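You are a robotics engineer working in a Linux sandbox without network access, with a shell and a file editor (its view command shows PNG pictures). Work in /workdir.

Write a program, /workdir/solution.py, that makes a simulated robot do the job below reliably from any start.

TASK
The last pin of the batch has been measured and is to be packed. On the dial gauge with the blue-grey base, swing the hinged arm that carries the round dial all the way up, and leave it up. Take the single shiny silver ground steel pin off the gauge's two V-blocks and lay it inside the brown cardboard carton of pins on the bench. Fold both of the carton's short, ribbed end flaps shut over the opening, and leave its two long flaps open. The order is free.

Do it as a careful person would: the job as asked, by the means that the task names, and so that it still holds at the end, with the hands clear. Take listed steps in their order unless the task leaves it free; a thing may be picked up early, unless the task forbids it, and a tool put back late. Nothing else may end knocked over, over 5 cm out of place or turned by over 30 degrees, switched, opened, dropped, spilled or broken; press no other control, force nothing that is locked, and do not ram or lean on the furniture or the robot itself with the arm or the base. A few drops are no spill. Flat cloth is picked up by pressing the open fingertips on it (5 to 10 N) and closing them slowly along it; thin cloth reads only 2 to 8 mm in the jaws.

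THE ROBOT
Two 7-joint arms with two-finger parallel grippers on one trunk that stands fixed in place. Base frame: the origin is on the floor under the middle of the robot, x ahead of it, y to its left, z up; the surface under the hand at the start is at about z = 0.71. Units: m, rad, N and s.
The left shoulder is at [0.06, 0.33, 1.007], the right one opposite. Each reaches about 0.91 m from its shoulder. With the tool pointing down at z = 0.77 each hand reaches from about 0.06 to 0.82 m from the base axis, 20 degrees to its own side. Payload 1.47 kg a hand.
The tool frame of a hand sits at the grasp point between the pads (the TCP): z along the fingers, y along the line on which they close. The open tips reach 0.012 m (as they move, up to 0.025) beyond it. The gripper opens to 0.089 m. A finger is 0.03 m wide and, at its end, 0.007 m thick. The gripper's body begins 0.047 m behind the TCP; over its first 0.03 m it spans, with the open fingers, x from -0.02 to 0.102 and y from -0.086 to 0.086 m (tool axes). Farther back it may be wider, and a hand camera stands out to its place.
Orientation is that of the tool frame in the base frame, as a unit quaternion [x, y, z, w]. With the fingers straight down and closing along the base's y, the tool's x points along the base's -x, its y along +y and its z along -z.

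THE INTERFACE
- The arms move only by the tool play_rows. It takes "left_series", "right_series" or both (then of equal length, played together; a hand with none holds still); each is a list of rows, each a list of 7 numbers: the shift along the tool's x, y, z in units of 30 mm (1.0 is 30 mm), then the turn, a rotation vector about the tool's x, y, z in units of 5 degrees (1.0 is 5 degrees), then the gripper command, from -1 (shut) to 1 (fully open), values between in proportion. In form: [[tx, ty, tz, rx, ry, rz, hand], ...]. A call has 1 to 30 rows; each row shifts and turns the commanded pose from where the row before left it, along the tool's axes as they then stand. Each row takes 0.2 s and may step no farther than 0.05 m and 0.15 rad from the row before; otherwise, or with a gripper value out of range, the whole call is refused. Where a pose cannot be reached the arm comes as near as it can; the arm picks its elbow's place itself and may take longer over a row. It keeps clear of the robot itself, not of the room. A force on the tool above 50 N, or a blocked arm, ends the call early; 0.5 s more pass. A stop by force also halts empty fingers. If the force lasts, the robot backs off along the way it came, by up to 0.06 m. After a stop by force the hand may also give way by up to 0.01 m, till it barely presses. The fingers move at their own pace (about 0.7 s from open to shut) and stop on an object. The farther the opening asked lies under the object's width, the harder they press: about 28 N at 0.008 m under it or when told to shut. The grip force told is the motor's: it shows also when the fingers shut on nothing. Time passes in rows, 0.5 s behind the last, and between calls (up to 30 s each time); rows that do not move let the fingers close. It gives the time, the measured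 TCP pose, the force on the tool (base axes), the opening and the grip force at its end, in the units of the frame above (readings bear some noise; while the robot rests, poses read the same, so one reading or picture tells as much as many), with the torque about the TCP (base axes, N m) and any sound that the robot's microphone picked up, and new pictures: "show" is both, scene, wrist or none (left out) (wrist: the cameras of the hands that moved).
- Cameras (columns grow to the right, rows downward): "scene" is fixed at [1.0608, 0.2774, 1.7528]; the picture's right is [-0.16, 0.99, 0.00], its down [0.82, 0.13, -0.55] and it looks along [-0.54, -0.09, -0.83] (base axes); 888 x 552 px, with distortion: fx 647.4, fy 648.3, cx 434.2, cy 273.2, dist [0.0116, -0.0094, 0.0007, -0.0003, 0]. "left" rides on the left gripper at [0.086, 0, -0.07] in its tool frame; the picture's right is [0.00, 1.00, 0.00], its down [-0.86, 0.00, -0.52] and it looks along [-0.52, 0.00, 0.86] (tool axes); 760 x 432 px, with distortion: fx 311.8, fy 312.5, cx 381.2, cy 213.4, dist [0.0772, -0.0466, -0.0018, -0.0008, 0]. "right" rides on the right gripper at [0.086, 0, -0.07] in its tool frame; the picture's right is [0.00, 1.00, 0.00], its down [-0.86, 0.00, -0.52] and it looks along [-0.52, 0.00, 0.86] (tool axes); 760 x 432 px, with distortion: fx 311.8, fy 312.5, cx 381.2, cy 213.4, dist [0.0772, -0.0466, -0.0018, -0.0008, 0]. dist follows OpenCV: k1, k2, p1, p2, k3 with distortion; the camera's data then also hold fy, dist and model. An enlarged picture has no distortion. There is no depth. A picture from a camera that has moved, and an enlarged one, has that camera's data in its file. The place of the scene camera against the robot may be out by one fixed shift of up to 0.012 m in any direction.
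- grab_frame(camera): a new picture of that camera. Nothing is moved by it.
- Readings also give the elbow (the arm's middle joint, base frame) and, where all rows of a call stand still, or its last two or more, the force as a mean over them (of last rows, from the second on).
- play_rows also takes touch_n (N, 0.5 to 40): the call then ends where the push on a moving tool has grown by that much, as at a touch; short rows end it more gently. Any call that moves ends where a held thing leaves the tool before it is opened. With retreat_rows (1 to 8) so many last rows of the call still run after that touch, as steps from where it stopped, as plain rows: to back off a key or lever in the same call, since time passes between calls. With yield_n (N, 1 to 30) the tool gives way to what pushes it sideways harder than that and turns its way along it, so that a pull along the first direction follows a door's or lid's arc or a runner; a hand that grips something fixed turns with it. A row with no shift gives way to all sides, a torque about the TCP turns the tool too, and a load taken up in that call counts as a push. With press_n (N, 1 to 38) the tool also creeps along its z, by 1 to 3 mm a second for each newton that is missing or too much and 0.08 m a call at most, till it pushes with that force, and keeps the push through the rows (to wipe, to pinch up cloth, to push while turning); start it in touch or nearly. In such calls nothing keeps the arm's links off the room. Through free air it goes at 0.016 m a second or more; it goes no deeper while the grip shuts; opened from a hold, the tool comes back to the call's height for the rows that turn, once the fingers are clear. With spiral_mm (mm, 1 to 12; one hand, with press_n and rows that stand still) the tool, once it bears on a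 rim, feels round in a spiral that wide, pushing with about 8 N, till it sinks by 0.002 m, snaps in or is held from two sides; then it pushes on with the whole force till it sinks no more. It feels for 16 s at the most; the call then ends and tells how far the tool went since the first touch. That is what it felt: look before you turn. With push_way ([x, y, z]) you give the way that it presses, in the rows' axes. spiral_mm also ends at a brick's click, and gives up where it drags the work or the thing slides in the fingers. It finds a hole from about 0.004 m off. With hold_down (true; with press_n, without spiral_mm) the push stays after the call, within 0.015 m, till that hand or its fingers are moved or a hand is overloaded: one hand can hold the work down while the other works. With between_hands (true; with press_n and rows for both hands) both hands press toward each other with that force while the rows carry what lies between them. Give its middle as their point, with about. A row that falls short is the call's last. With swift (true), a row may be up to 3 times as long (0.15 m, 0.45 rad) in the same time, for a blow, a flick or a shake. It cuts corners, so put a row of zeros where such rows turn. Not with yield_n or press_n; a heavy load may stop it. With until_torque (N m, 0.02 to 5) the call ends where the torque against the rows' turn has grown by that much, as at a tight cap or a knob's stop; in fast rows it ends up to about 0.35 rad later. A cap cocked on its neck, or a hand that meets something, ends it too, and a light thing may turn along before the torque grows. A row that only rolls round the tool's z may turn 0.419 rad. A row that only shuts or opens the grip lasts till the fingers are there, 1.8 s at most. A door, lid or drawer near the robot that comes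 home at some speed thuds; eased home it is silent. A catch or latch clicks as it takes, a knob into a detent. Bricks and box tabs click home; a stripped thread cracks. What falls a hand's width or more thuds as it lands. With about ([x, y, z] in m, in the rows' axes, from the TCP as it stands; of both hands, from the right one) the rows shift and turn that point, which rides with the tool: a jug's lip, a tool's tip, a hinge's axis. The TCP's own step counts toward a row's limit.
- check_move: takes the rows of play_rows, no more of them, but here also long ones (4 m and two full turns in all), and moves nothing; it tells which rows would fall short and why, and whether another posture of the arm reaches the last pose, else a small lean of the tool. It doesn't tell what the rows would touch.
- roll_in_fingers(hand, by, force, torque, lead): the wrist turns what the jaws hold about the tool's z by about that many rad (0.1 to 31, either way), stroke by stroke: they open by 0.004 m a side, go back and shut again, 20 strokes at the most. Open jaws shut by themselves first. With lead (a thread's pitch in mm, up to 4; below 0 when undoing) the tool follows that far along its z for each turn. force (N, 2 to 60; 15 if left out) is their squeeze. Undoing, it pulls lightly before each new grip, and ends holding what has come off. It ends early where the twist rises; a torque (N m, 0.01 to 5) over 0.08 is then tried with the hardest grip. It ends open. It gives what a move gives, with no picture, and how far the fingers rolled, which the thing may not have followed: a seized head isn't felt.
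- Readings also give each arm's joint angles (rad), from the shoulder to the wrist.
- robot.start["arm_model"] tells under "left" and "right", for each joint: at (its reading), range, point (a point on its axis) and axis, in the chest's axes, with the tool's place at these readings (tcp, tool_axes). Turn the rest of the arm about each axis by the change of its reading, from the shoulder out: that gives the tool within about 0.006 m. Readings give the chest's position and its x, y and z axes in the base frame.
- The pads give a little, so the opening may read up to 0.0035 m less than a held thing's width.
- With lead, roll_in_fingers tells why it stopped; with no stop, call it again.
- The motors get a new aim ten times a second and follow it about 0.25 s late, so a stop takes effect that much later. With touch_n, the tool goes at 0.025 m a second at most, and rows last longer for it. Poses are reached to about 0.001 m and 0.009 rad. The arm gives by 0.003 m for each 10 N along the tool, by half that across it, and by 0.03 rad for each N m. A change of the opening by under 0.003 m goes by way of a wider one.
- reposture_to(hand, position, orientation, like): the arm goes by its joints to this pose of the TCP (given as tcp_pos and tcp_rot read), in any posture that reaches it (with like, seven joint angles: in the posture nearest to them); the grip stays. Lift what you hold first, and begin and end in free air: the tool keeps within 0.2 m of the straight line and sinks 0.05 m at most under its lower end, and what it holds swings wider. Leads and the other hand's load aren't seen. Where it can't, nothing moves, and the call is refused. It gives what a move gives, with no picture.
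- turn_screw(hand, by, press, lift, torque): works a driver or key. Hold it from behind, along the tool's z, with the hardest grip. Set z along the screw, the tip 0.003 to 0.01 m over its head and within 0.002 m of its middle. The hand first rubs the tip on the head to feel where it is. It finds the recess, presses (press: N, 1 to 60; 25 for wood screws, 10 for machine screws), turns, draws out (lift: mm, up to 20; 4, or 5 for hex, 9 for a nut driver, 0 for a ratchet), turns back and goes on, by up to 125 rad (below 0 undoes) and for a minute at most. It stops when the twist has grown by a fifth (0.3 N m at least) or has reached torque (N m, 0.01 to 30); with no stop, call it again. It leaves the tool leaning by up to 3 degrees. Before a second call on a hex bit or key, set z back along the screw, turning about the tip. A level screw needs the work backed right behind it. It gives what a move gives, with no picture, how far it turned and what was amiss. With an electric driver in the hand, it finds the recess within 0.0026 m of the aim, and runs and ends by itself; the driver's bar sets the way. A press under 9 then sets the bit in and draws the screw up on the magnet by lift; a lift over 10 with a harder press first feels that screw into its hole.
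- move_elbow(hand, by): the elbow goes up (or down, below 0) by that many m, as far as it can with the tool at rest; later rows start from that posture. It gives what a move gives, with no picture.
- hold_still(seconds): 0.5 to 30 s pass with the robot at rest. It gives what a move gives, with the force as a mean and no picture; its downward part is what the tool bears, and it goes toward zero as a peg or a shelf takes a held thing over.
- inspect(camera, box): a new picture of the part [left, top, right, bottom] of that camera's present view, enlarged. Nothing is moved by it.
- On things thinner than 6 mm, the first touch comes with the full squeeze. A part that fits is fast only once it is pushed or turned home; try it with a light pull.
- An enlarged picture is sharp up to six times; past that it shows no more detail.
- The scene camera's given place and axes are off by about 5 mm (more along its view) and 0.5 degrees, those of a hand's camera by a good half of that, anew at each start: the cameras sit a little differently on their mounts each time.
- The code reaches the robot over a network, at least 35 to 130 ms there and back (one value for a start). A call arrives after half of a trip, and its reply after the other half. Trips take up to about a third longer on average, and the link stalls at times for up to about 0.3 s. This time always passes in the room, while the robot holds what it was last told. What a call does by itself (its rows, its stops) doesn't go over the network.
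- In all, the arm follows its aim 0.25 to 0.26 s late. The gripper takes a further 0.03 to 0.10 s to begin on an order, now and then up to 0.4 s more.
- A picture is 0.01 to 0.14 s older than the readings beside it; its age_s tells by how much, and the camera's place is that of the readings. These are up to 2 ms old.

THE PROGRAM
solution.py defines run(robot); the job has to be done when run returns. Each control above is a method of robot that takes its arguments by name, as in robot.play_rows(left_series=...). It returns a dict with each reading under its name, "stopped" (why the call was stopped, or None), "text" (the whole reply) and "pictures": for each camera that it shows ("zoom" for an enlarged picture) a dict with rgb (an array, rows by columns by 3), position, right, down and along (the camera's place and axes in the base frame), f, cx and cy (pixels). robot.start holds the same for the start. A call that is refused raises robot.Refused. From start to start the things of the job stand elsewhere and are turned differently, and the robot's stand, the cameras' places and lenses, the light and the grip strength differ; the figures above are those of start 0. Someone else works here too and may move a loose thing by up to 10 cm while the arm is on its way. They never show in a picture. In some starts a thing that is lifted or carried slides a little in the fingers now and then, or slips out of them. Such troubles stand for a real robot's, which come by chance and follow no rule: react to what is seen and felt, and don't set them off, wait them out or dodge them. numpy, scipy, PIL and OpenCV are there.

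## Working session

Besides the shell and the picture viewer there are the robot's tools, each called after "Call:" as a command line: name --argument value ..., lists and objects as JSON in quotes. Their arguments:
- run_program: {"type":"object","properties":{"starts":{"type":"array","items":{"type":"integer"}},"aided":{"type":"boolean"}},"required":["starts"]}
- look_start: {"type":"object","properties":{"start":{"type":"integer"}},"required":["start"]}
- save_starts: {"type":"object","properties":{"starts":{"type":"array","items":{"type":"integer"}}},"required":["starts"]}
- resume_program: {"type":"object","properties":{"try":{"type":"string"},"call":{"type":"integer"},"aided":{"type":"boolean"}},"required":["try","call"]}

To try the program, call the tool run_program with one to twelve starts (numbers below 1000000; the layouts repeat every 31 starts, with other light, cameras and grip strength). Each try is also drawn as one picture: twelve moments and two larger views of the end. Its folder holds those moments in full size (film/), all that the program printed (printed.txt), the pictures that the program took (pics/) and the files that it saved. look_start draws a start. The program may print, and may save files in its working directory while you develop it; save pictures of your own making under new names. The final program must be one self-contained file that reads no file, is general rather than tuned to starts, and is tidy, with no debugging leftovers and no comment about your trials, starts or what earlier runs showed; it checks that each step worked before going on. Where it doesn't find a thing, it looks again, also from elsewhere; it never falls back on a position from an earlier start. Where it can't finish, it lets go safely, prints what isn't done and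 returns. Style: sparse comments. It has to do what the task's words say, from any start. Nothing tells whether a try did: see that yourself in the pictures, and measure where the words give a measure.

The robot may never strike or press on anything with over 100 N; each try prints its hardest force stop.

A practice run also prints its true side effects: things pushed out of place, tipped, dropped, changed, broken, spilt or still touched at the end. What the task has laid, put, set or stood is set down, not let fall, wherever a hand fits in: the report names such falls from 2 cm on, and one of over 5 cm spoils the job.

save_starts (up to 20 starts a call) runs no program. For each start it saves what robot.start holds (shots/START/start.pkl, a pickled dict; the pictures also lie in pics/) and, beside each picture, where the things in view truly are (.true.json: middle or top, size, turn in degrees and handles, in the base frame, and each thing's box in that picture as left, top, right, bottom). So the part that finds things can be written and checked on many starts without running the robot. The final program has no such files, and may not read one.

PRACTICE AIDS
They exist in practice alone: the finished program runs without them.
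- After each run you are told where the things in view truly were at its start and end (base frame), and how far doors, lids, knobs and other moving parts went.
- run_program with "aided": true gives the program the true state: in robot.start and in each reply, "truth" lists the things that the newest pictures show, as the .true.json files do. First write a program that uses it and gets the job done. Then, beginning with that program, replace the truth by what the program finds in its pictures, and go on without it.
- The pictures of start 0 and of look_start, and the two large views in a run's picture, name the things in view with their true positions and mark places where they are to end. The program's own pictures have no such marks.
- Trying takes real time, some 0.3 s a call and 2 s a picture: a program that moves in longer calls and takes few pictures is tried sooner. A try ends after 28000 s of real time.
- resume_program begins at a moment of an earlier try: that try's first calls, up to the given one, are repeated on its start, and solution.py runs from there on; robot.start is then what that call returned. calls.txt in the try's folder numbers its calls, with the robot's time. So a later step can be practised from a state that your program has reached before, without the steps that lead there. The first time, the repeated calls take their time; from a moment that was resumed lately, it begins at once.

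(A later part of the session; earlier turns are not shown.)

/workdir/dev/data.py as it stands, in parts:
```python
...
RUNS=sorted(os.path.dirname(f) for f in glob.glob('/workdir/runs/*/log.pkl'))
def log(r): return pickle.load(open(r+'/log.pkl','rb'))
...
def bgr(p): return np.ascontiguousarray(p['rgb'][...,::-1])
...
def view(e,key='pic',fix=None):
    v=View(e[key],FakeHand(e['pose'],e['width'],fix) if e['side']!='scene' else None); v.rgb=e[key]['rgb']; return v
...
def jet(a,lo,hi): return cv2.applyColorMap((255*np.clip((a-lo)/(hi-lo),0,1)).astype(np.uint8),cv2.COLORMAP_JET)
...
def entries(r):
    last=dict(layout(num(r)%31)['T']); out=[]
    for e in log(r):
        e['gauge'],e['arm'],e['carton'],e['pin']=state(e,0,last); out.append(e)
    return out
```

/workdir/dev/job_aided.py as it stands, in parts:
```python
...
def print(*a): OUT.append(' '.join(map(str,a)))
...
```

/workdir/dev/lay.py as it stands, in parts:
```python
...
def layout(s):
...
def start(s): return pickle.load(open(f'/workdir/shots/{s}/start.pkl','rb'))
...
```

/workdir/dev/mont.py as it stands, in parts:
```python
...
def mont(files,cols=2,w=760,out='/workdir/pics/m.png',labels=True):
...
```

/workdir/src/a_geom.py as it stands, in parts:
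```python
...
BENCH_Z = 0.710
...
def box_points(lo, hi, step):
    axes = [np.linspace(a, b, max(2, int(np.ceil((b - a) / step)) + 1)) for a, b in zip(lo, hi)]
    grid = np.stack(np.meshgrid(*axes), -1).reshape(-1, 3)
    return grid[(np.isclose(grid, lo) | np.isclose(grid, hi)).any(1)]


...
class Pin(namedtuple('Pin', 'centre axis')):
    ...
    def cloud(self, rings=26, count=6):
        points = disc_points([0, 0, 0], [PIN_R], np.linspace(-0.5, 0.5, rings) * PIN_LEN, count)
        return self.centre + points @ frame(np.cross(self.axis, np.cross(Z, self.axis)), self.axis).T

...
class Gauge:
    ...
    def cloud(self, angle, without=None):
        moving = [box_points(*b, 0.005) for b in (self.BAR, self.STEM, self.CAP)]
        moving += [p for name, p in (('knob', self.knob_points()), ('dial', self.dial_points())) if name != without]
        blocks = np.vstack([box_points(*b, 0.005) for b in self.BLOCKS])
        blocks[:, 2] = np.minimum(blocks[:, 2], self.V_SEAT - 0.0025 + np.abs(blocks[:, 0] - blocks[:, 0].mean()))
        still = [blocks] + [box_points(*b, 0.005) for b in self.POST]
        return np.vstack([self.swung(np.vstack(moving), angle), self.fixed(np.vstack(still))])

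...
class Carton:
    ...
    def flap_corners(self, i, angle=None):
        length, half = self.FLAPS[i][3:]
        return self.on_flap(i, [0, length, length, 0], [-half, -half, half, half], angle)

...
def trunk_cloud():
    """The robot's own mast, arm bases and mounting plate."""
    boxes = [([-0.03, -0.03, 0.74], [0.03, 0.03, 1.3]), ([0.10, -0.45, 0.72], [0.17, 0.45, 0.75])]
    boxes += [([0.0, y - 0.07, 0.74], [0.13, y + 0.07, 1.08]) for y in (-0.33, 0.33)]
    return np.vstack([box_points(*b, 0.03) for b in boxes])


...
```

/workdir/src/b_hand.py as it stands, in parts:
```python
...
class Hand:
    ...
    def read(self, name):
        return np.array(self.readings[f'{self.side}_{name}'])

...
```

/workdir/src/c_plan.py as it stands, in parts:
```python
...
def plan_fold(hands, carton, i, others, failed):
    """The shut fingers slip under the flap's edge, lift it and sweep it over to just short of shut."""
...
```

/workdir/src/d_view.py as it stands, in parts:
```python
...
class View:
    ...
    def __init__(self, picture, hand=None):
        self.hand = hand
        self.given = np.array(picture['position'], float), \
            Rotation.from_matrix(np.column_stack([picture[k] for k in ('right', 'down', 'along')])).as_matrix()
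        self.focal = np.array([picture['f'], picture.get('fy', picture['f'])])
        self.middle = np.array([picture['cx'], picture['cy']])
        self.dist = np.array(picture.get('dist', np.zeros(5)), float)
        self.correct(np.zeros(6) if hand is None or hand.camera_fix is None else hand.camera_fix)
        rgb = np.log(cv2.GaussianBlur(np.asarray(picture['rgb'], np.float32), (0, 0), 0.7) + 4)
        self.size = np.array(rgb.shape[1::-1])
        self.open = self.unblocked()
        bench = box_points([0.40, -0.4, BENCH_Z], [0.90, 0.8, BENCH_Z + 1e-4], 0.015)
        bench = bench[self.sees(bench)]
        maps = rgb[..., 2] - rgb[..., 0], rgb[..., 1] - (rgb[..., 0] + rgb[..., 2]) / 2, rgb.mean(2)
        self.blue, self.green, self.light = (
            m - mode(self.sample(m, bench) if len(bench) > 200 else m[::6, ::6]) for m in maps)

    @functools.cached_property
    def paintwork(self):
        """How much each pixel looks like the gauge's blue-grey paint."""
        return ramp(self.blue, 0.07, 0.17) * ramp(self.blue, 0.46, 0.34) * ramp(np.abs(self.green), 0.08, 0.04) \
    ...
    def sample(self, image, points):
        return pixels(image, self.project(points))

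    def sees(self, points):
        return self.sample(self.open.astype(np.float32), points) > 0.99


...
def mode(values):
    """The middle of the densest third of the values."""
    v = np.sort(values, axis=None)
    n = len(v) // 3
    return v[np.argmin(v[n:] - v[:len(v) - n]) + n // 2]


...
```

```bash
cd /workdir; cat dev/tcarton.py dev/tgauge.py dev/tpin.py dev/tcoarse.py dev/lay.py dev/mont.py dev/tplan.py; ls runs; ls shots | head -50
```

```text
from tgauge import *
from tpin import err
def cd(C,c):
    d=C.pose-c.pose; return '%5.1f %5.1f %5.1f'%(*(1000*d[:2]),(d[2]+180)%360-180)
for r in RUNS:
    tag,e,h,V=groups(r)[0]; g=find_gauge(V,e['gauge'].fixed([.055,0,0])); side=e['side']; print(r[-11:])
    for e in entries(r):
        if e['tag'] in('packed','prefold','folded','carton','prelay','carry'):
            v=view(e,fix=h.camera_fix if e['side']==side else None); c=e['carton']
            C,q=fit_carton([v],Carton(*(c.pose+[.008,-.008,2]),c.angles))
            o=f"  {e['tag'][:6]:6s} {e['side'][0]} q{q:.2f} {cd(C,c)} {(C.angles-c.angles).round()}"
            if e['tag'] in('carton','packed','folded'):
                D,q=find_carton([v],c.angles); o+=f' | q{q:.2f} {cd(D,c)} flaps {flap_angle([v],C,0):.0f} {flap_angle([v],C,1):.0f}'
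                if e['tag']!='folded': pin_lies_in([v],C); o+=' pin %.2f'%pin_lies_in.debug[0]
            if len(sys.argv)<2 or e['tag'] in sys.argv: print(o)
from data import *
import time
def groups(r,key='pic'):
    es=entries(r); out=[]
    for tag in ('down','up','empty'):
        G=[e for e in es if e['tag']==tag]
        if G:
            h=FakeHand(G[0]['pose'],G[0]['width']); V=[]
            for e in G:
                h._p=e['pose']; v=View(e[key],h); v.rgb=e[key]['rgb']; V.append(v)
            out.append((tag,G[-1],h,V))
    return out
if __name__=='__main__':
  for key in ('pic','zoom'):
    D=[]
    for r in RUNS:
        o=r[-8:]
        for tag,e,h,V in groups(r,key):
            t=time.time(); g=find_gauge(V,e['gauge'].fixed([.055,0,0])+[.02,-.02,0],h)
            if g is None: o+=f' | {tag} NONE'; continue
            d=(g.pose-e['gauge'].pose)*[1000,1000,1]; D.append(d)
            o+=f' | {tag} {d.round(1)} {(h.camera_fix*1000).round(1)} up={int(arm_is_up(V,g))}'
        if key=='pic': print(o,'%.1f'%(time.time()-t))
    print(key,np.mean(D,0),np.std(D,0))
from tgauge import *
def err(p,q):
    d=p.centre-q.centre; a=np.degrees(np.arcsin(np.cross(q.axis,p.axis)[2]*np.sign(p.axis@q.axis)))
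    return 'al %5.1f ac %4.1f z %3.0f a %4.1f'%(1000*d@q.axis,1000*d@np.cross(Z,q.axis),1000*d[2],a)
if __name__=='__main__':
  for r in RUNS:
    for tag,e,h,V in groups(r):
        c=e['gauge'].fixed([.055,0,0]); g=find_gauge(V,c,h); ang=100*arm_is_up(V,g); t=time.time()
        O=find_pin(V,g,ang,c); s,p=max(O,key=lambda o:o[0]); q,sh=fit_pin(V,g,ang,p)
        there=np.linalg.norm(e['pin'].centre-c)<.2
        print(r[-8:],tag.ljust(5),np.array([o[0] for o in O]).round(2),(err(p,e['pin'])+' | '+err(q,e['pin'])) if there else '','sh %.2f'%sh,'%.1fs'%(time.time()-t))
  es=entries(RUNS[1]); G=[e for e in es if e['tag']=='bench']; V=[view(e) for e in G]; e=G[-1]
  O=find_pin(V,e['gauge'],100,e['pin'].centre); s,p=max(O,key=lambda o:o[0]); q,sh=fit_pin(V,e['gauge'],100,p); print(np.array([o[0] for o in O]).round(2),err(p,e['pin']),err(q,e['pin']),sh)
from data import *
import time
for s in map(int,sys.argv[1:]) if sys.argv[1:] else range(31):
    g,c,p=truth(s); V=start_views(s); t=time.time()
    P=gauge_guesses(V,*WORK_AREA,0.008,10.); t1=time.time()
    C,q=find_carton(V,[170,178,136,99]); d=C.pose-c.pose
    print(s,len(P),((P[0].pose-g.pose)*[1000,1000,1]).round(),'| carton q%.2f'%q,(d[:2]*1000).round(1),round((d[2]+180)%360-180,1),C.angles.round(),'%.1f %.1fs'%(t1-t,time.time()-t1))
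import json,pickle,numpy as np
def layout(s):
    T={}
    for c in ['scene','left','right']:
        for t in json.load(open(f'/workdir/shots/{s}/pics/000_{c}.true.json'))['things']:
            T.setdefault(t['name']+('_top' if 'top' in t else ''),t)
    o=np.array(T['pin carton outer short flap']['pivot']); i=np.array(T['pin carton inner short flap']['pivot'])
    c=(o+i)/2; yaw=np.arctan2(*(i-o)[1::-1])
    p=T['ground steel pin']
    return dict(gauge=np.array(T['comparator arm']['pivot'][:2]+[0.]),carton=np.array([c[0],c[1],yaw]),pin=(np.array(p['centre']),np.array([np.cos(np.radians(p['yaw'])),np.sin(np.radians(p['yaw'])),0])),T=T)
def start(s): return pickle.load(open(f'/workdir/shots/{s}/start.pkl','rb'))
if __name__=='__main__':
  for s in range(31):
    L=layout(s); c=L['carton']; T=L['T']
    u=np.array([np.cos(c[2]),np.sin(c[2])]); v=np.array([-u[1],u[0]])
    print(s,c[:2].round(3),round(np.degrees(c[2])),'L %.3f R %.3f'%(np.hypot(c[0]-.06,c[1]-.33),np.hypot(c[0]-.06,c[1]+.33)),'pin rel',(L['pin'][0][:2]-L['gauge'][:2]).round(3),'dL %.3f'%np.hypot(*(L['pin'][0][:2]-[.06,.33])),'taped v',round((np.array(T['pin carton taped flap']['pivot'][:2])-c[:2])@v,3),'c-g',(c[:2]-L['gauge'][:2]).round(2))
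import cv2,numpy as np,sys
def mont(files,cols=2,w=760,out='/workdir/pics/m.png',labels=True):
    ims=[]
    for f in files:
        im=cv2.imread(f) if isinstance(f,str) else f
        im=cv2.resize(im,(w,int(im.shape[0]*w/im.shape[1])),interpolation=cv2.INTER_AREA if im.shape[1]>w else cv2.INTER_CUBIC)
        if labels and isinstance(f,str): cv2.putText(im,'/'.join(f.split('/')[-3:]).replace('/pics','').replace('/film','')[-32:],(4,14),0,0.45,(0,255,255),1)
        ims.append(im)
    H=max(i.shape[0] for i in ims)
    ims=[np.vstack([i,np.zeros((H-i.shape[0],w,3),np.uint8)]) for i in ims]
    while len(ims)%cols: ims.append(ims[0]*0)
    cv2.imwrite(out,np.vstack([np.hstack(ims[i:i+cols]) for i in range(0,len(ims),cols)]))
if __name__=='__main__':
    mont(sys.argv[3:],int(sys.argv[1]),int(sys.argv[2]))
import sys,time; sys.path.insert(0,'/workdir/dev')
from lay import *
for f in ('a_geom','b_hand','c_plan'): exec(open(f'/workdir/src/{f}.py').read())
FL=1
np.set_printoptions(precision=3,suppress=True)
for s in map(int,sys.argv[1:]) if sys.argv[1:] else range(31):
    L=layout(s); d=start(s); hands=[Hand(None,h,d) for h in('left','right')]
    g=Gauge(*L['gauge']); c=Carton(L['carton'][0],L['carton'][1],np.degrees(L['carton'][2]),[170,178,136,99]); pin=Pin(*L['pin'])
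    t=time.time(); o=f'{s}: '
    try:
        w=plan_swing(hands,g,c.cloud()); R=w.arc(0)[1]; o+=f'{w.hand.side[0]} {w.opening}'
    except Trouble as e: o+=str(e)
    for ang in (100,0):
        cl=np.vstack([g.cloud(ang),c.cloud()])
        if s==2 and ang: continue
        G=plan_grasp(hands,pin,cl,g,c)
        if G is None: o+=' | none'; continue
        way=plan_packing(G.hand,G.held,c)
        o+=f' | {G.score*1000:.0f} {G.hand.side[0]} w{G.opening*1000:.0f} x{G.held.centre[0]*1000:.0f} f{len(G.strokes)} z{G.approach[-1][1][2,2]:.2f} gap{1000*clearance(cl,subdivide(G.approach,.01,.1),G.opening):.0f} e{1000*np.linalg.norm(flat(G.escape[1][0]-G.escape[0][0])):.0f} '+('RELAY' if way is None else '')
    for i in ((0,1) if FL else ()):
        try:
            F=plan_fold(hands,c,i,np.vstack([g.cloud(100),trunk_cloud()]),[]); o+=f' | {F.key[1][0]}{F.key[2]}'; c.angles[i]=0
        except Trouble as e: o+=' | '+str(e)
    print(o,f'{time.time()-t:.1f}s',flush=True)
002_start1
004_start1
005_start22
006_start22
007_start1
007_start21
008_start2
008_start30
008_start4
008_start9
009_start10
009_start20
009_start24
009_start36
009_start39
009_start44
0
1
10
11
12
13
14
15
16
17
18
19
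2
20
21
22
23
24
25
26
27
28
29
3
30
4
5
6
7
8
9
```

View /workdir/start0/pics/000_scene.png

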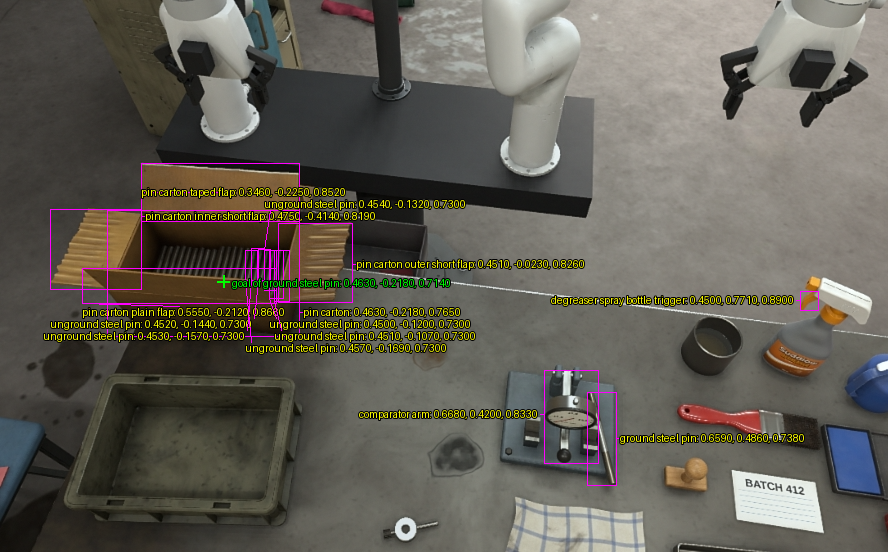

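```bash
cd /workdir/dev; cat > t.py <<'E'
from data import *
es=[e for e in entries('/workdir/runs/008_start30') if e['tag']=='folded']
ims=[]
for e in es:
    v=view(e); ims+= [bgr(e['pic']), jet(v.blue,-.6,.6)]
mont(ims,2,700)
# bench reference statistics over all pictures
for r in RUNS:
    o=r[-8:]
    for e in entries(r):
        if e['tag'] in ('down','carton','carry','folded','pregrasp'):
            rgb=np.log(e['pic']['rgb'].astype(np.float32)+4); v=view(e)
            ref=np.median((rgb[...,2]-rgb[...,0])-v.blue); 
            o+=f" {e['side'][0]}{e['tag'][:3]} {ref:.2f}"
    print(o)
E
python3 t.py
```

```text
7_start1 rcar -0.14 ldow -0.14 ldow -0.15 ldow -0.15 lpre -0.15 lcar -0.14 rfol -0.14 rfol -0.12
_start21 rcar -0.14 ldow -0.05 ldow -0.05 ldow -0.04 lpre -0.05 lpre -0.05 lcar -0.04 rfol -0.14 rfol -0.14
8_start2 rcar -0.10 ldow -0.09 ldow -0.08 ldow -0.09 lpre -0.08 lcar -0.07 rfol -0.08 rfol -0.08
_start30 rcar -0.27 ldow -0.28 ldow -0.28 ldow -0.28 lpre -0.28 lcar -0.28 rfol -0.84 rfol -0.21
8_start4 rcar -0.26 ldow -0.28 ldow -0.27 ldow -0.27 lpre -0.25 lcar -0.27 rfol -0.25 rfol -0.23
8_start9 rcar -0.20 ldow -0.21 ldow -0.21 ldow -0.21 rpre -0.20 rcar -0.20 rfol -0.20 rfol -0.20
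_start10 rcar -0.20 ldow -0.28 ldow -0.27 ldow -0.28 lpre -0.27 lcar -0.28 rfol -0.20 rfol -0.19
_start20 rcar -0.12 ldow -0.12 ldow -0.12 ldow -0.13 lpre -0.13 lcar -0.12 rfol -0.11 rfol -0.11
_start24 rcar -0.12 ldow -0.15 ldow -0.15 ldow -0.15 lpre -0.15 lcar -0.14 rfol -0.10 rfol -0.11
_start36 rcar -0.22 ldow -0.28 ldow -0.28 ldow -0.28 lpre -0.28 lcar -0.28 rfol -0.13 rfol -0.11
_start39 rcar -0.22 ldow -0.20 ldow -0.20 ldow -0.19 lpre -0.21 lcar -0.19 rfol -0.16 rfol -0.16
_start44 rcar -0.12 ldow -0.13 ldow -0.12 ldow -0.14 lpre -0.14 lcar -0.14 rfol -0.10 rfol -0.10
```

View /workdir/pics/m.png

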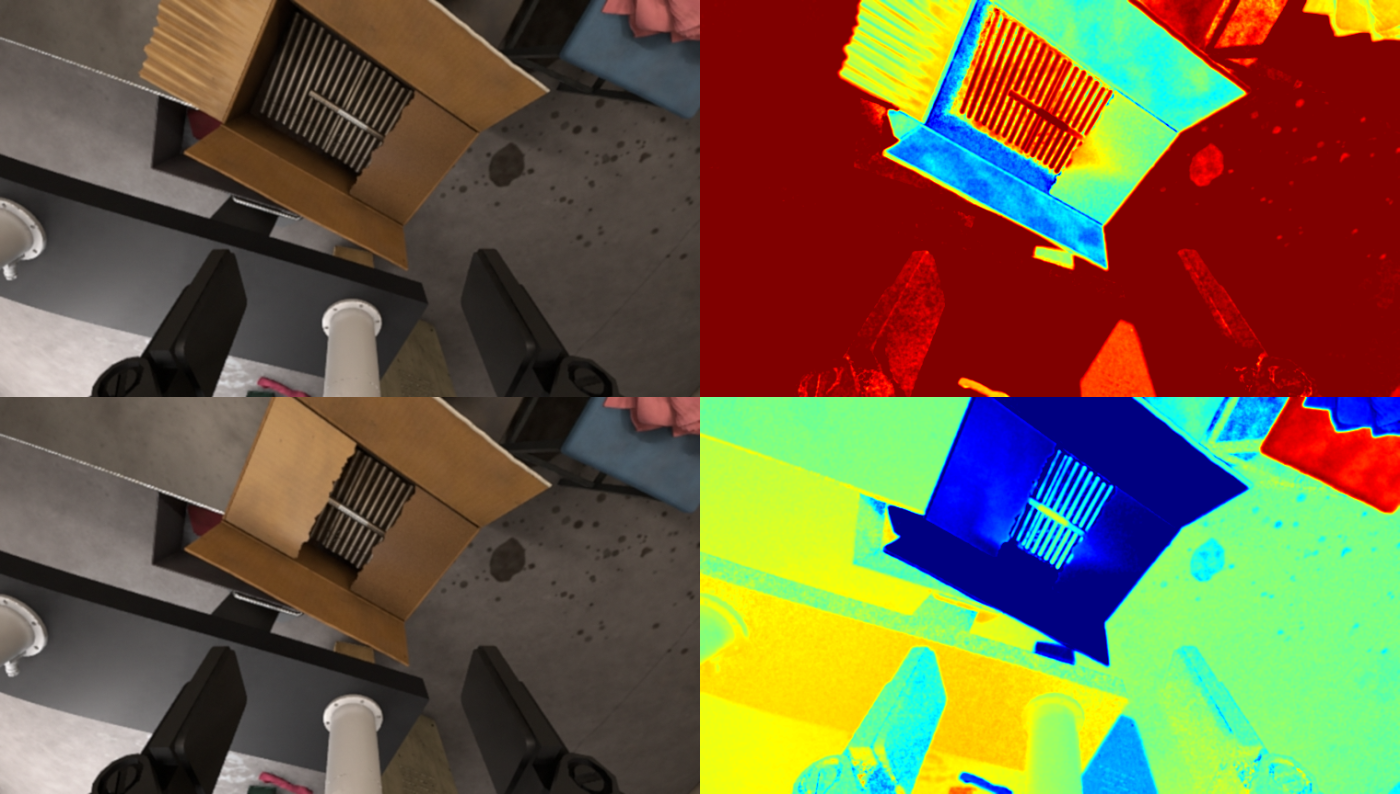

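```bash
cd /workdir/src; python3 - <<'E'
import re
def sub(f,a,b):
    s=open(f).read(); assert s.count(a)==1,(f,a,s.count(a)); open(f,'w').write(s.replace(a,b))
sub('d_view.py','''        bench = box_points([0.40, -0.4, BENCH_Z], [0.90, 0.8, BENCH_Z + 1e-4], 0.015)
        bench = bench[self.sees(bench)]
        maps = rgb[..., 2] - rgb[..., 0], rgb[..., 1] - (rgb[..., 0] + rgb[..., 2]) / 2, rgb.mean(2)
        self.blue, self.green, self.light = (
            m - mode(self.sample(m, bench) if len(bench) > 200 else m[::6, ::6]) for m in maps)
''','''        maps = rgb[..., 2] - rgb[..., 0], rgb[..., 1] - (rgb[..., 0] + rgb[..., 2]) / 2, rgb.mean(2)
        grey = self.open * (maps[0] > np.percentile(maps[0][self.open > 0], 75) - 0.33)
        bench = box_points([0.40, -0.4, BENCH_Z], [0.90, 0.8, BENCH_Z + 1e-4], 0.015)
        bench = bench[self.sample(np.float32(grey), bench) > 0.99]
        self.blue, self.green, self.light = (
            m - mode(self.sample(m, bench) if len(bench) > 200 else m[grey > 0]) for m in maps)
''')
E
cd ../dev; cat > t.py <<'E'
from data import *
for r in RUNS:
    o=r[-8:]
    for e in entries(r):
        if e['tag'] in ('down','carton','carry','folded','pregrasp','prelay','prefold'):
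            rgb=np.log(e['pic']['rgb'].astype(np.float32)+4); v=view(e)
            ref=np.median((rgb[...,2]-rgb[...,0])-v.blue); 
            o+=f" {e['side'][0]}{e['tag'][:4]}{ref*100:.0f}"
    print(o)
E
python3 t.py; python3 tcarton.py prelay prefold; cat ../runs/009_start10/out.txt
```

```text
7_start1 rcart-13 ldown-14 ldown-15 ldown-15 lpreg-15 lcarr-14 lprel-28 rpref-16 rfold-13 lpref-16 rfold-13
_start21 rcart-14 ldown-4 ldown-4 ldown-4 lpreg-5 lprel-4 lpreg-5 lcarr-3 lprel-3 lpref-2 rfold-14 rpref-16 rfold-14
8_start2 rcart-9 ldown-9 ldown-8 ldown-9 lpreg-8 lcarr-6 lprel-7 lpref-6 rfold-9 rpref-13 rfold-8
_start30 rcart-22 ldown-28 ldown-28 ldown-28 lpreg-28 lcarr-28 lprel-29 rpref-33 rfold-22 lpref-29 rfold-21
8_start4 rcart-25 ldown-28 ldown-27 ldown-27 lpreg-25 lcarr-27 lprel-28 rpref-25 rfold-25 lpref-26 rfold-22
8_start9 rcart-20 ldown-21 ldown-21 ldown-21 rpreg-20 rcarr-20 rprel-19 rpref-23 rfold-20 rpref-20 rfold-20
_start10 rcart-19 ldown-28 ldown-27 ldown-28 lpreg-28 lcarr-28 lprel-27 rpref-24 rfold-19 lpref-27 rfold-18
_start20 rcart-11 ldown-12 ldown-12 ldown-13 lpreg-13 lcarr-12 lprel-13 lpref-13 rfold-11 rpref-28 rfold-11
_start24 rcart-11 ldown-15 ldown-15 ldown-14 lpreg-15 lcarr-14 lprel-14 lpref-13 rfold-10 rpref-10 rfold-11
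_start36 rcart-15 ldown-28 ldown-28 ldown-28 lpreg-28 lcarr-28 lprel-29 lpref-28 rfold-11 rpref-13 rfold-10
_start39 rcart-18 ldown-20 ldown-19 ldown-19 lpreg-21 lcarr-19 lprel-21 lpref-19 rfold-16 rpref-28 rfold-16
_start44 rcart-11 ldown-13 ldown-12 ldown-14 lpreg-14 lcarr-14 lprel-16 lpref-14 rfold-10 rpref-19 rfold-10
/007_start1
  prelay l q0.82   3.0   1.1   0.4 [ 0. -1. -2.  2.]
  prefol r q0.82   1.9  -2.8  -0.3 [-1. -2. -1. -0.]
  prefol l q0.82  -2.2  -2.3   0.3 [ 0.  5. -3.  1.]
007_start21
  prelay l q0.75   1.1  -0.4   0.6 [-0.  0.  2.  0.]
  prelay l q0.86  -0.3  -2.3   0.3 [-1.  0. -2. -1.]
  prefol l q0.75  -1.7  -0.0   0.4 [-3.  0.  0.  0.]
  prefol r q0.68  -3.8  -3.9  -0.1 [-0. -5. -3. -4.]
/008_start2
  prelay l q1.00   0.5   0.2   0.4 [ 1.  0. -0. -1.]
  prefol l q0.89   1.9   1.9   0.6 [-3.  0.  0. -1.]
  prefol r q0.89   1.7  -1.0  -0.4 [-0. -3. -1. -2.]
008_start30
  prelay l q0.90   0.0  -0.2  -0.1 [ 0. -0. -0. -1.]
  prefol r q0.96   0.5   1.7   0.1 [ 1.  0.  2. -0.]
  prefol l q0.92   0.1   0.8  -0.2 [-0. -3. -1. -0.]
/008_start4
  prelay l q0.85   0.9   1.7   0.2 [ 0. -1. -1.  0.]
  prefol r q0.96   2.1   5.0  -0.2 [-2.  0. -2.  1.]
  prefol l q0.95   0.6   1.4   0.4 [ 0. -3.  2. -1.]
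/008_start9
  prelay r q0.85  -2.5   0.4   0.1 [ 0.  0. -0.  0.]
  prefol r q0.96   0.3   5.0  -0.0 [-2.  0. -1. -5.]
  prefol r q0.93  -2.7  -5.8  -0.6 [-0. -1.  1. -1.]
009_start10
  prelay l q0.95  -5.6   2.3   0.6 [0. 0. 1. 0.]
  prefol r q0.85  -2.6  -1.2   0.3 [-4. -0. -5.  0.]
  prefol l q0.93  -0.7   1.8   0.5 [-0. -1.  0. -5.]
009_start20
  prelay l q0.90  -0.7   1.6   0.1 [ 1.  0.  1. -1.]
  prefol l q0.89   0.5   1.7   0.2 [-2.  0.  1. -0.]
  prefol r q0.90   0.3  -3.1  -0.2 [ 0. -3. -1. -2.]
009_start24
  prelay l q0.96  -1.8  -0.3   0.1 [ 1.  0. -0. -1.]
  prefol l q0.91  -0.5   0.7   0.3 [-2.  0.  1. -0.]
  prefol r q0.87   2.6  -6.1  -0.5 [ 0. -4. -2. -2.]
009_start36
  prelay l q0.93  -2.1   1.8  -0.2 [ 0.  0.  0. -0.]
  prefol l q0.91  -0.2   1.1   0.2 [-1.  0.  1. -0.]
  prefol r q0.88   4.5  -3.9  -0.7 [-0. -2. -1. -3.]
009_start39
  prelay l q0.90  -2.4   2.3  -0.2 [1. 0. 0. 0.]
  prefol l q0.78   0.2   2.0   0.1 [-2.  0.  1.  0.]
  prefol r q0.81  -0.9  -0.2  -0.4 [-0. -2. -3.  2.]
009_start44
  prelay l q0.93  -1.3  -0.1   0.2 [ 1.  0.  0. -1.]
  prefol l q0.92   1.5   0.4   0.5 [-2.  0.  1. -0.]
  prefol r q0.82   3.4  -6.1  -0.7 [ 0. -4. -2. -2.]
scores 0.0128 0.0125
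held 0.0216 22.7 [-0.3  1.1 -1. ]
  None [ 2.7  1.  -0.1] 0.0216
  None [ 0.5  2.6 -0.1] 0.0216
  None [ 0.5 -1.6 -1.2] 0.0216
  stopped in row 5 (left hand): the force on the tool changed by as much as was asked; the commanded pose now lies on the row's line, as far along as the tool got [ 1.2  0.2 -3.6]
down None [0.0003 0.0001 0.0005]
grip 0.0122 23.1 [ 0.4 -0.5  0.3]
 draw None [-0.6  0.5  0.9]
 back None [-0.2  0.6 -0.5]
  pin [-0.024 -0.     0.02 ] -107.0
 regrip 0.0119
 draw None [-0.8  1.1  2.6]
 back None [0.2 0.8 0. ]
  pin [ 0.0001 -0.0001  0.02  ] -107.0
 regrip 0.0121
  None [-0.3  0.6 -0.9]
  None
lifted 0.0121 [-0.1  0.6 -0.8] [-0.0192  0.0056  0.05  ] [0.   0.   0.02]
[0.613, 0.393, 0.981] 1 [0.6135 0.3932 0.9804]
lay stopped in row 10 (left hand): the force on the tool changed by as much as was asked; the commanded pose now lies on the row's line, as far along as the tool got [ 0.0003 -0.0014 -0.0001] [-0.1 -0.4  0.8]
(0, 'right', -90)
  stopped in row 13 (right hand): the force on the tool changed by as much as was asked; the commanded pose now lies on the row's line, as far along as the tool got [-0.3  0.2 -1.2]
  None [ 1.1 -0.3 -0.5]
  stopped in row 11 (right hand): the force on the tool changed by as much as was asked; the commanded pose now lies on the row's line, as far along as the tool got 0.8196250064069712 [-0.6  0.8  0.9] ['heard: thud']
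  carton moved [0. 0. 0.] [ -0.  178.5 136.4  99. ]
(1, 'left', -90)
  None [-0.1  0.4  0.5]
  None [-1.  -0.4  0.2]
  stopped in row 11 (left hand): the force on the tool changed by as much as was asked; the commanded pose now lies on the row's line, as far along as the tool got 0.8197252443334486 [0.7 0.1 0.5] []
  carton moved [0. 0. 0.] [ -0.   -0.  136.6  99.1]
```

```bash
cd /workdir/runs; for r in 00[789]*; do echo "== $r"; sed 's/: the force on the tool changed by as much as was asked; the commanded pose now lies on the row.s line, as far along as the tool got//' $r/out.txt | grep -A3 -E "^\((0|1)," | grep -v '^--' | tr '\n' '|' | sed 's/  */ /g; s/(1,/\n(1,/; s/stopped in row/STOP/g'; echo; done; grep -h -E "^(down|lay| draw| back)" 00[789]*/out.txt | sed 's/: the force on the tool changed by as much as was asked; the commanded pose now lies on the row.s line, as far along as the tool got//' | sort | head -70
```

```text
== 007_start1

== 007_start21

== 008_start2
(0, 'left', 0)| None [ 0.9 0. -0.3]| None [-1.1 0.4 1. ]| STOP 11 (left hand) 0.8196251014926828 [ 0.2 -0.2 1. ] ['heard: thud']|
(1, 'right', 0)| None [-0.7 -0.4 -0.1]| None [ 0.1 -0.7 -1.4]| STOP 11 (right hand) 0.819625244134323 [-0.3 0.3 0.7] []|
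== 008_start30
(0, 'right', 0)| None [ 0.3 0.2 -0.5]| None [ 0.1 -0.3 0.1]| STOP 11 (right hand) 0.8199254815438385 [-0.2 0.8 0. ] []|
(1, 'left', 0)| None [ 0. -0.4 0.2]| None [ 0.3 -0.7 -0.1]| STOP 12 (left hand) 0.8198252440416544 [-0.4 -0.7 0.3] ['heard: thud']|
== 008_start4
(0, 'right', 0)| None [ 0.5 1. -0.6]| None [-0.2 0.3 0. ]| STOP 11 (right hand) 0.8199250539612383 [ 0.3 -0.4 0.2] ['heard: thud']|
(1, 'left', 0)| None [-0.1 -0.2 0.7]| None [-0.9 0.2 0. ]| STOP 11 (left hand) 0.81972524412125 [-0.2 0.1 1.6] ['heard: thud']|
== 008_start9
(0, 'right', 96)| None [-0.1 0.4 -0.2]| None [ 0.2 -0.2 0.4]| STOP 11 (right hand) 0.8198251015033319 [0.5 0. 0.2] ['heard: thud']|
(1, 'right', 30)| None [ 0. 0.7 -0.1]| None [ 0.3 -0.4 -0.7]| STOP 11 (right hand) 0.8196251015020958 [ 0.6 -0.8 1.3] ['heard: thud']|
== 009_start10
(0, 'right', -90)| STOP 13 (right hand) [-0.3 0.2 -1.2]| None [ 1.1 -0.3 -0.5]| STOP 11 (right hand) 0.8196250064069712 [-0.6 0.8 0.9] ['heard: thud']|
(1, 'left', -90)| None [-0.1 0.4 0.5]| None [-1. -0.4 0.2]| STOP 11 (left hand) 0.8197252443334486 [0.7 0.1 0.5] []|
== 009_start20
(0, 'left', 0)| None [-0.6 0.7 0.2]| None [-0.6 -0.2 -0.5]| STOP 11 (left hand) 0.8197251965890429 [0.6 0.1 0.4] []|
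(1, 'right', 0)| None [1.2 0.1 0.3]| None [ 0. 0.8 -0.3]| STOP 11 (right hand) 0.8196251014926828 [-0.3 -0.5 0.9] ['heard: thud']|
== 009_start24
(0, 'left', 0)| None [-0.1 0.3 -0.6]| None [-0.9 0.2 -0.7]| STOP 11 (left hand) 0.8196250539526317 [0.2 0.2 1.4] ['heard: thud']|
(1, 'right', 0)| None [-0.6 -0.3 0.2]| None [-0.1 0.3 0.4]| STOP 12 (right hand) 0.8196251014926828 [ 0.4 -0.4 0.3] ['heard: thud']|
== 009_start36
(0, 'left', 0)| None [-0.1 0.6 0.1]| None [ 0. 0.1 -1.6]| STOP 11 (left hand) 0.819725243888553 [0.2 0. 1.1] ['heard: thud']|
(1, 'right', 0)| None [-0.6 -0.4 -0.4]| None [0.2 0.1 0.4]| STOP 11 (right hand) 0.8197252442199277 [0. 0.7 1. ] []|
== 009_start39
(0, 'left', 0)| None [-0.7 -0.9 -0.2]| None [-0.6 0.2 -0.4]| STOP 11 (left hand) 0.8198252442256367 [-0.7 0.6 1.3] ['heard: thud']|
(1, 'right', 0)| None [0.1 0.4 0.2]| None [ 0.4 -0.5 0. ]| STOP 11 (right hand) 0.8197253869179779 [-0.3 -0.3 -0.1] ['heard: thud']|
== 009_start44
(0, 'left', 0)| None [-0.3 0.6 0.7]| None [ 0.1 0.4 -0.4]| STOP 11 (left hand) 0.8197251015324393 [ 0.5 -0.3 0.2] ['heard: thud']|
(1, 'right', 0)| None [-0.5 -0.1 0.8]| None [-0.2 -0.5 -0.5]| STOP 11 (right hand) 0.8197251015307265 [-0.4 -0.2 0.6] ['heard: thud']|
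 back None [ 0.4  0.2 -1.1]
 back None [-0.2  0.6 -0.5]
 back None [-0.4 -0.7 -0.7]
 back None [-1.   1.3 -0.7]
 back None [-1.3 -1.5 -1.1]
 back None [0.2 0.8 0. ]
 draw None [ 0.1  0.9 -0.9]
 draw None [-0.1  0.9  0. ]
 draw None [-0.6  0.5  0.9]
 draw None [-0.6  1.4 -1. ]
 draw None [-0.8  0.4 -0.6]
 draw None [-0.8  1.1  2.6]
down None [ 0.0002  0.0003 -0.0005]
down None [ 0.0007 -0.0007 -0.0006]
down None [-0.0001 -0.0001 -0.0004]
down None [-0.0003  0.0005  0.    ]
down None [-0.0004  0.0001  0.0004]
down None [-0.0005  0.0001 -0.0007]
down None [-0.0005  0.0002  0.0002]
down None [-0.0007 -0.0001 -0.0002]
down None [0.0003 0.0001 0.0005]
down stopped in row 8 (left hand) [-0.0001  0.0004 -0.0001]
lay stopped in row 10 (left hand) [ 0.0003 -0.0014 -0.0001] [-0.1 -0.4  0.8]
lay stopped in row 10 (left hand) [ 0.0005 -0.0013 -0.0006] [ 0.7  0.1 -0.2]
lay stopped in row 10 (left hand) [ 0.0006 -0.0003 -0.0007] [0.  0.4 0.5]
lay stopped in row 10 (left hand) [ 0.0006 -0.0011  0.0007] [0.  0.6 0.3]
lay stopped in row 10 (left hand) [0.0001 0.0004 0.0001] [0.  0.6 0.5]
lay stopped in row 8 (left hand) [ 0.0001 -0.0003  0.0019] [-0.6  0.6  1.4]
lay stopped in row 8 (left hand) [ 0.0004 -0.0003  0.0033] [0.4 0.  0.3]
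lay stopped in row 9 (left hand) [-0.0002  0.0006  0.0005] [0.7 0.  0.2]
lay stopped in row 9 (left hand) [0. 0. 0.] [ 0.8 -0.1  0.8]
lay stopped in row 9 (right hand) [ 0.0007 -0.0003  0.0001] [-0.9 -0.3  0.1]sed: can't read 007_start1/out.txt: No such file or directory
sed: can't read 007_start21/out.txt: No such file or directory
```

```bash
cd /workdir/dev; cat > t.py <<'E'
from data import *
es=entries('/workdir/runs/009_start10')
ims=[bgr(e['pic']) for e in es if e['tag'] in('parked','carton','prefold')]
e=[e for e in es if e['tag']=='prefold'][0]
hands=[Hand(None,h,start(10)) for h in('left','right')]
f=plan_fold(hands,e['carton'],0,np.vstack([e['gauge'].cloud(100),trunk_cloud()]),[])
for p,R in f.approach[-3:]+f.sweep[:2]: print(p+0.024*R[:,2],R[:,2],R[:,0])
print(e['carton'].pose, e['carton'].flap_corners(0))
for t in layout(10)['T'].values():
    if 'unground' not in t['name']: print({k:v for k,v in t.items() if k in('name','centre','top','size','yaw')})
mont(ims,2,760)
E
python3 t.py
```

```text
[ 0.7074 -0.2577  0.8532] [ 0.0821  0.7386 -0.6691] [0.0739 0.665  0.7431]
[ 0.7074 -0.2577  0.8205] [ 0.0821  0.7386 -0.6691] [0.0739 0.665  0.7431]
[ 0.7118 -0.2105  0.7953] [ 0.0821  0.7386 -0.6691] [0.0739 0.665  0.7431]
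[ 0.7057 -0.2098  0.8308] [ 0.0821  0.7386 -0.6691] [0.0739 0.665  0.7431]
[ 0.7021 -0.2094  0.8443] [ 0.0474  0.7182 -0.6942] [0.001  0.6949 0.7191]
[  0.494   -0.115  173.6598] [[ 0.6291 -0.2125  0.818 ]
 [ 0.728  -0.2235  0.835 ]
 [ 0.7461 -0.0605  0.835 ]
 [ 0.6472 -0.0495  0.818 ]]
{'name': 'comparator arm', 'centre': [0.668, 0.47, 0.833]}
{'name': 'ground steel pin', 'centre': [0.622, 0.442, 0.738], 'size': [0.15, 0.012, 0.012], 'yaw': -107.0}
{'name': 'pin carton', 'top': [0.494, -0.115, 0.714], 'size': [0.282, 0.164], 'yaw': 174.0}
{'name': 'pin carton outer short flap', 'centre': [0.689, -0.136, 0.827]}
{'name': 'pin carton inner short flap', 'centre': [0.299, -0.094, 0.819]}
{'name': 'pin carton taped flap', 'centre': [0.507, 0.002, 0.852]}
{'name': 'pin carton plain flap', 'centre': [0.484, -0.207, 0.866]}
{'name': 'degreaser spray bottle trigger', 'centre': [0.45, 0.821, 0.89]}
{'name': 'pin carton', 'centre': [0.494, -0.115, 0.765], 'size': [0.292, 0.174, 0.11], 'yaw': 174.0}
{'name': 'oil tin', 'centre': [0.47, 0.72, 0.745], 'size': [0.08, 0.08, 0.07], 'yaw': -90.0}
{'name': 'degreaser spray bottle', 'centre': [0.46, 0.85, 0.822], 'size': [0.099, 0.052, 0.225], 'yaw': 70.0}
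```

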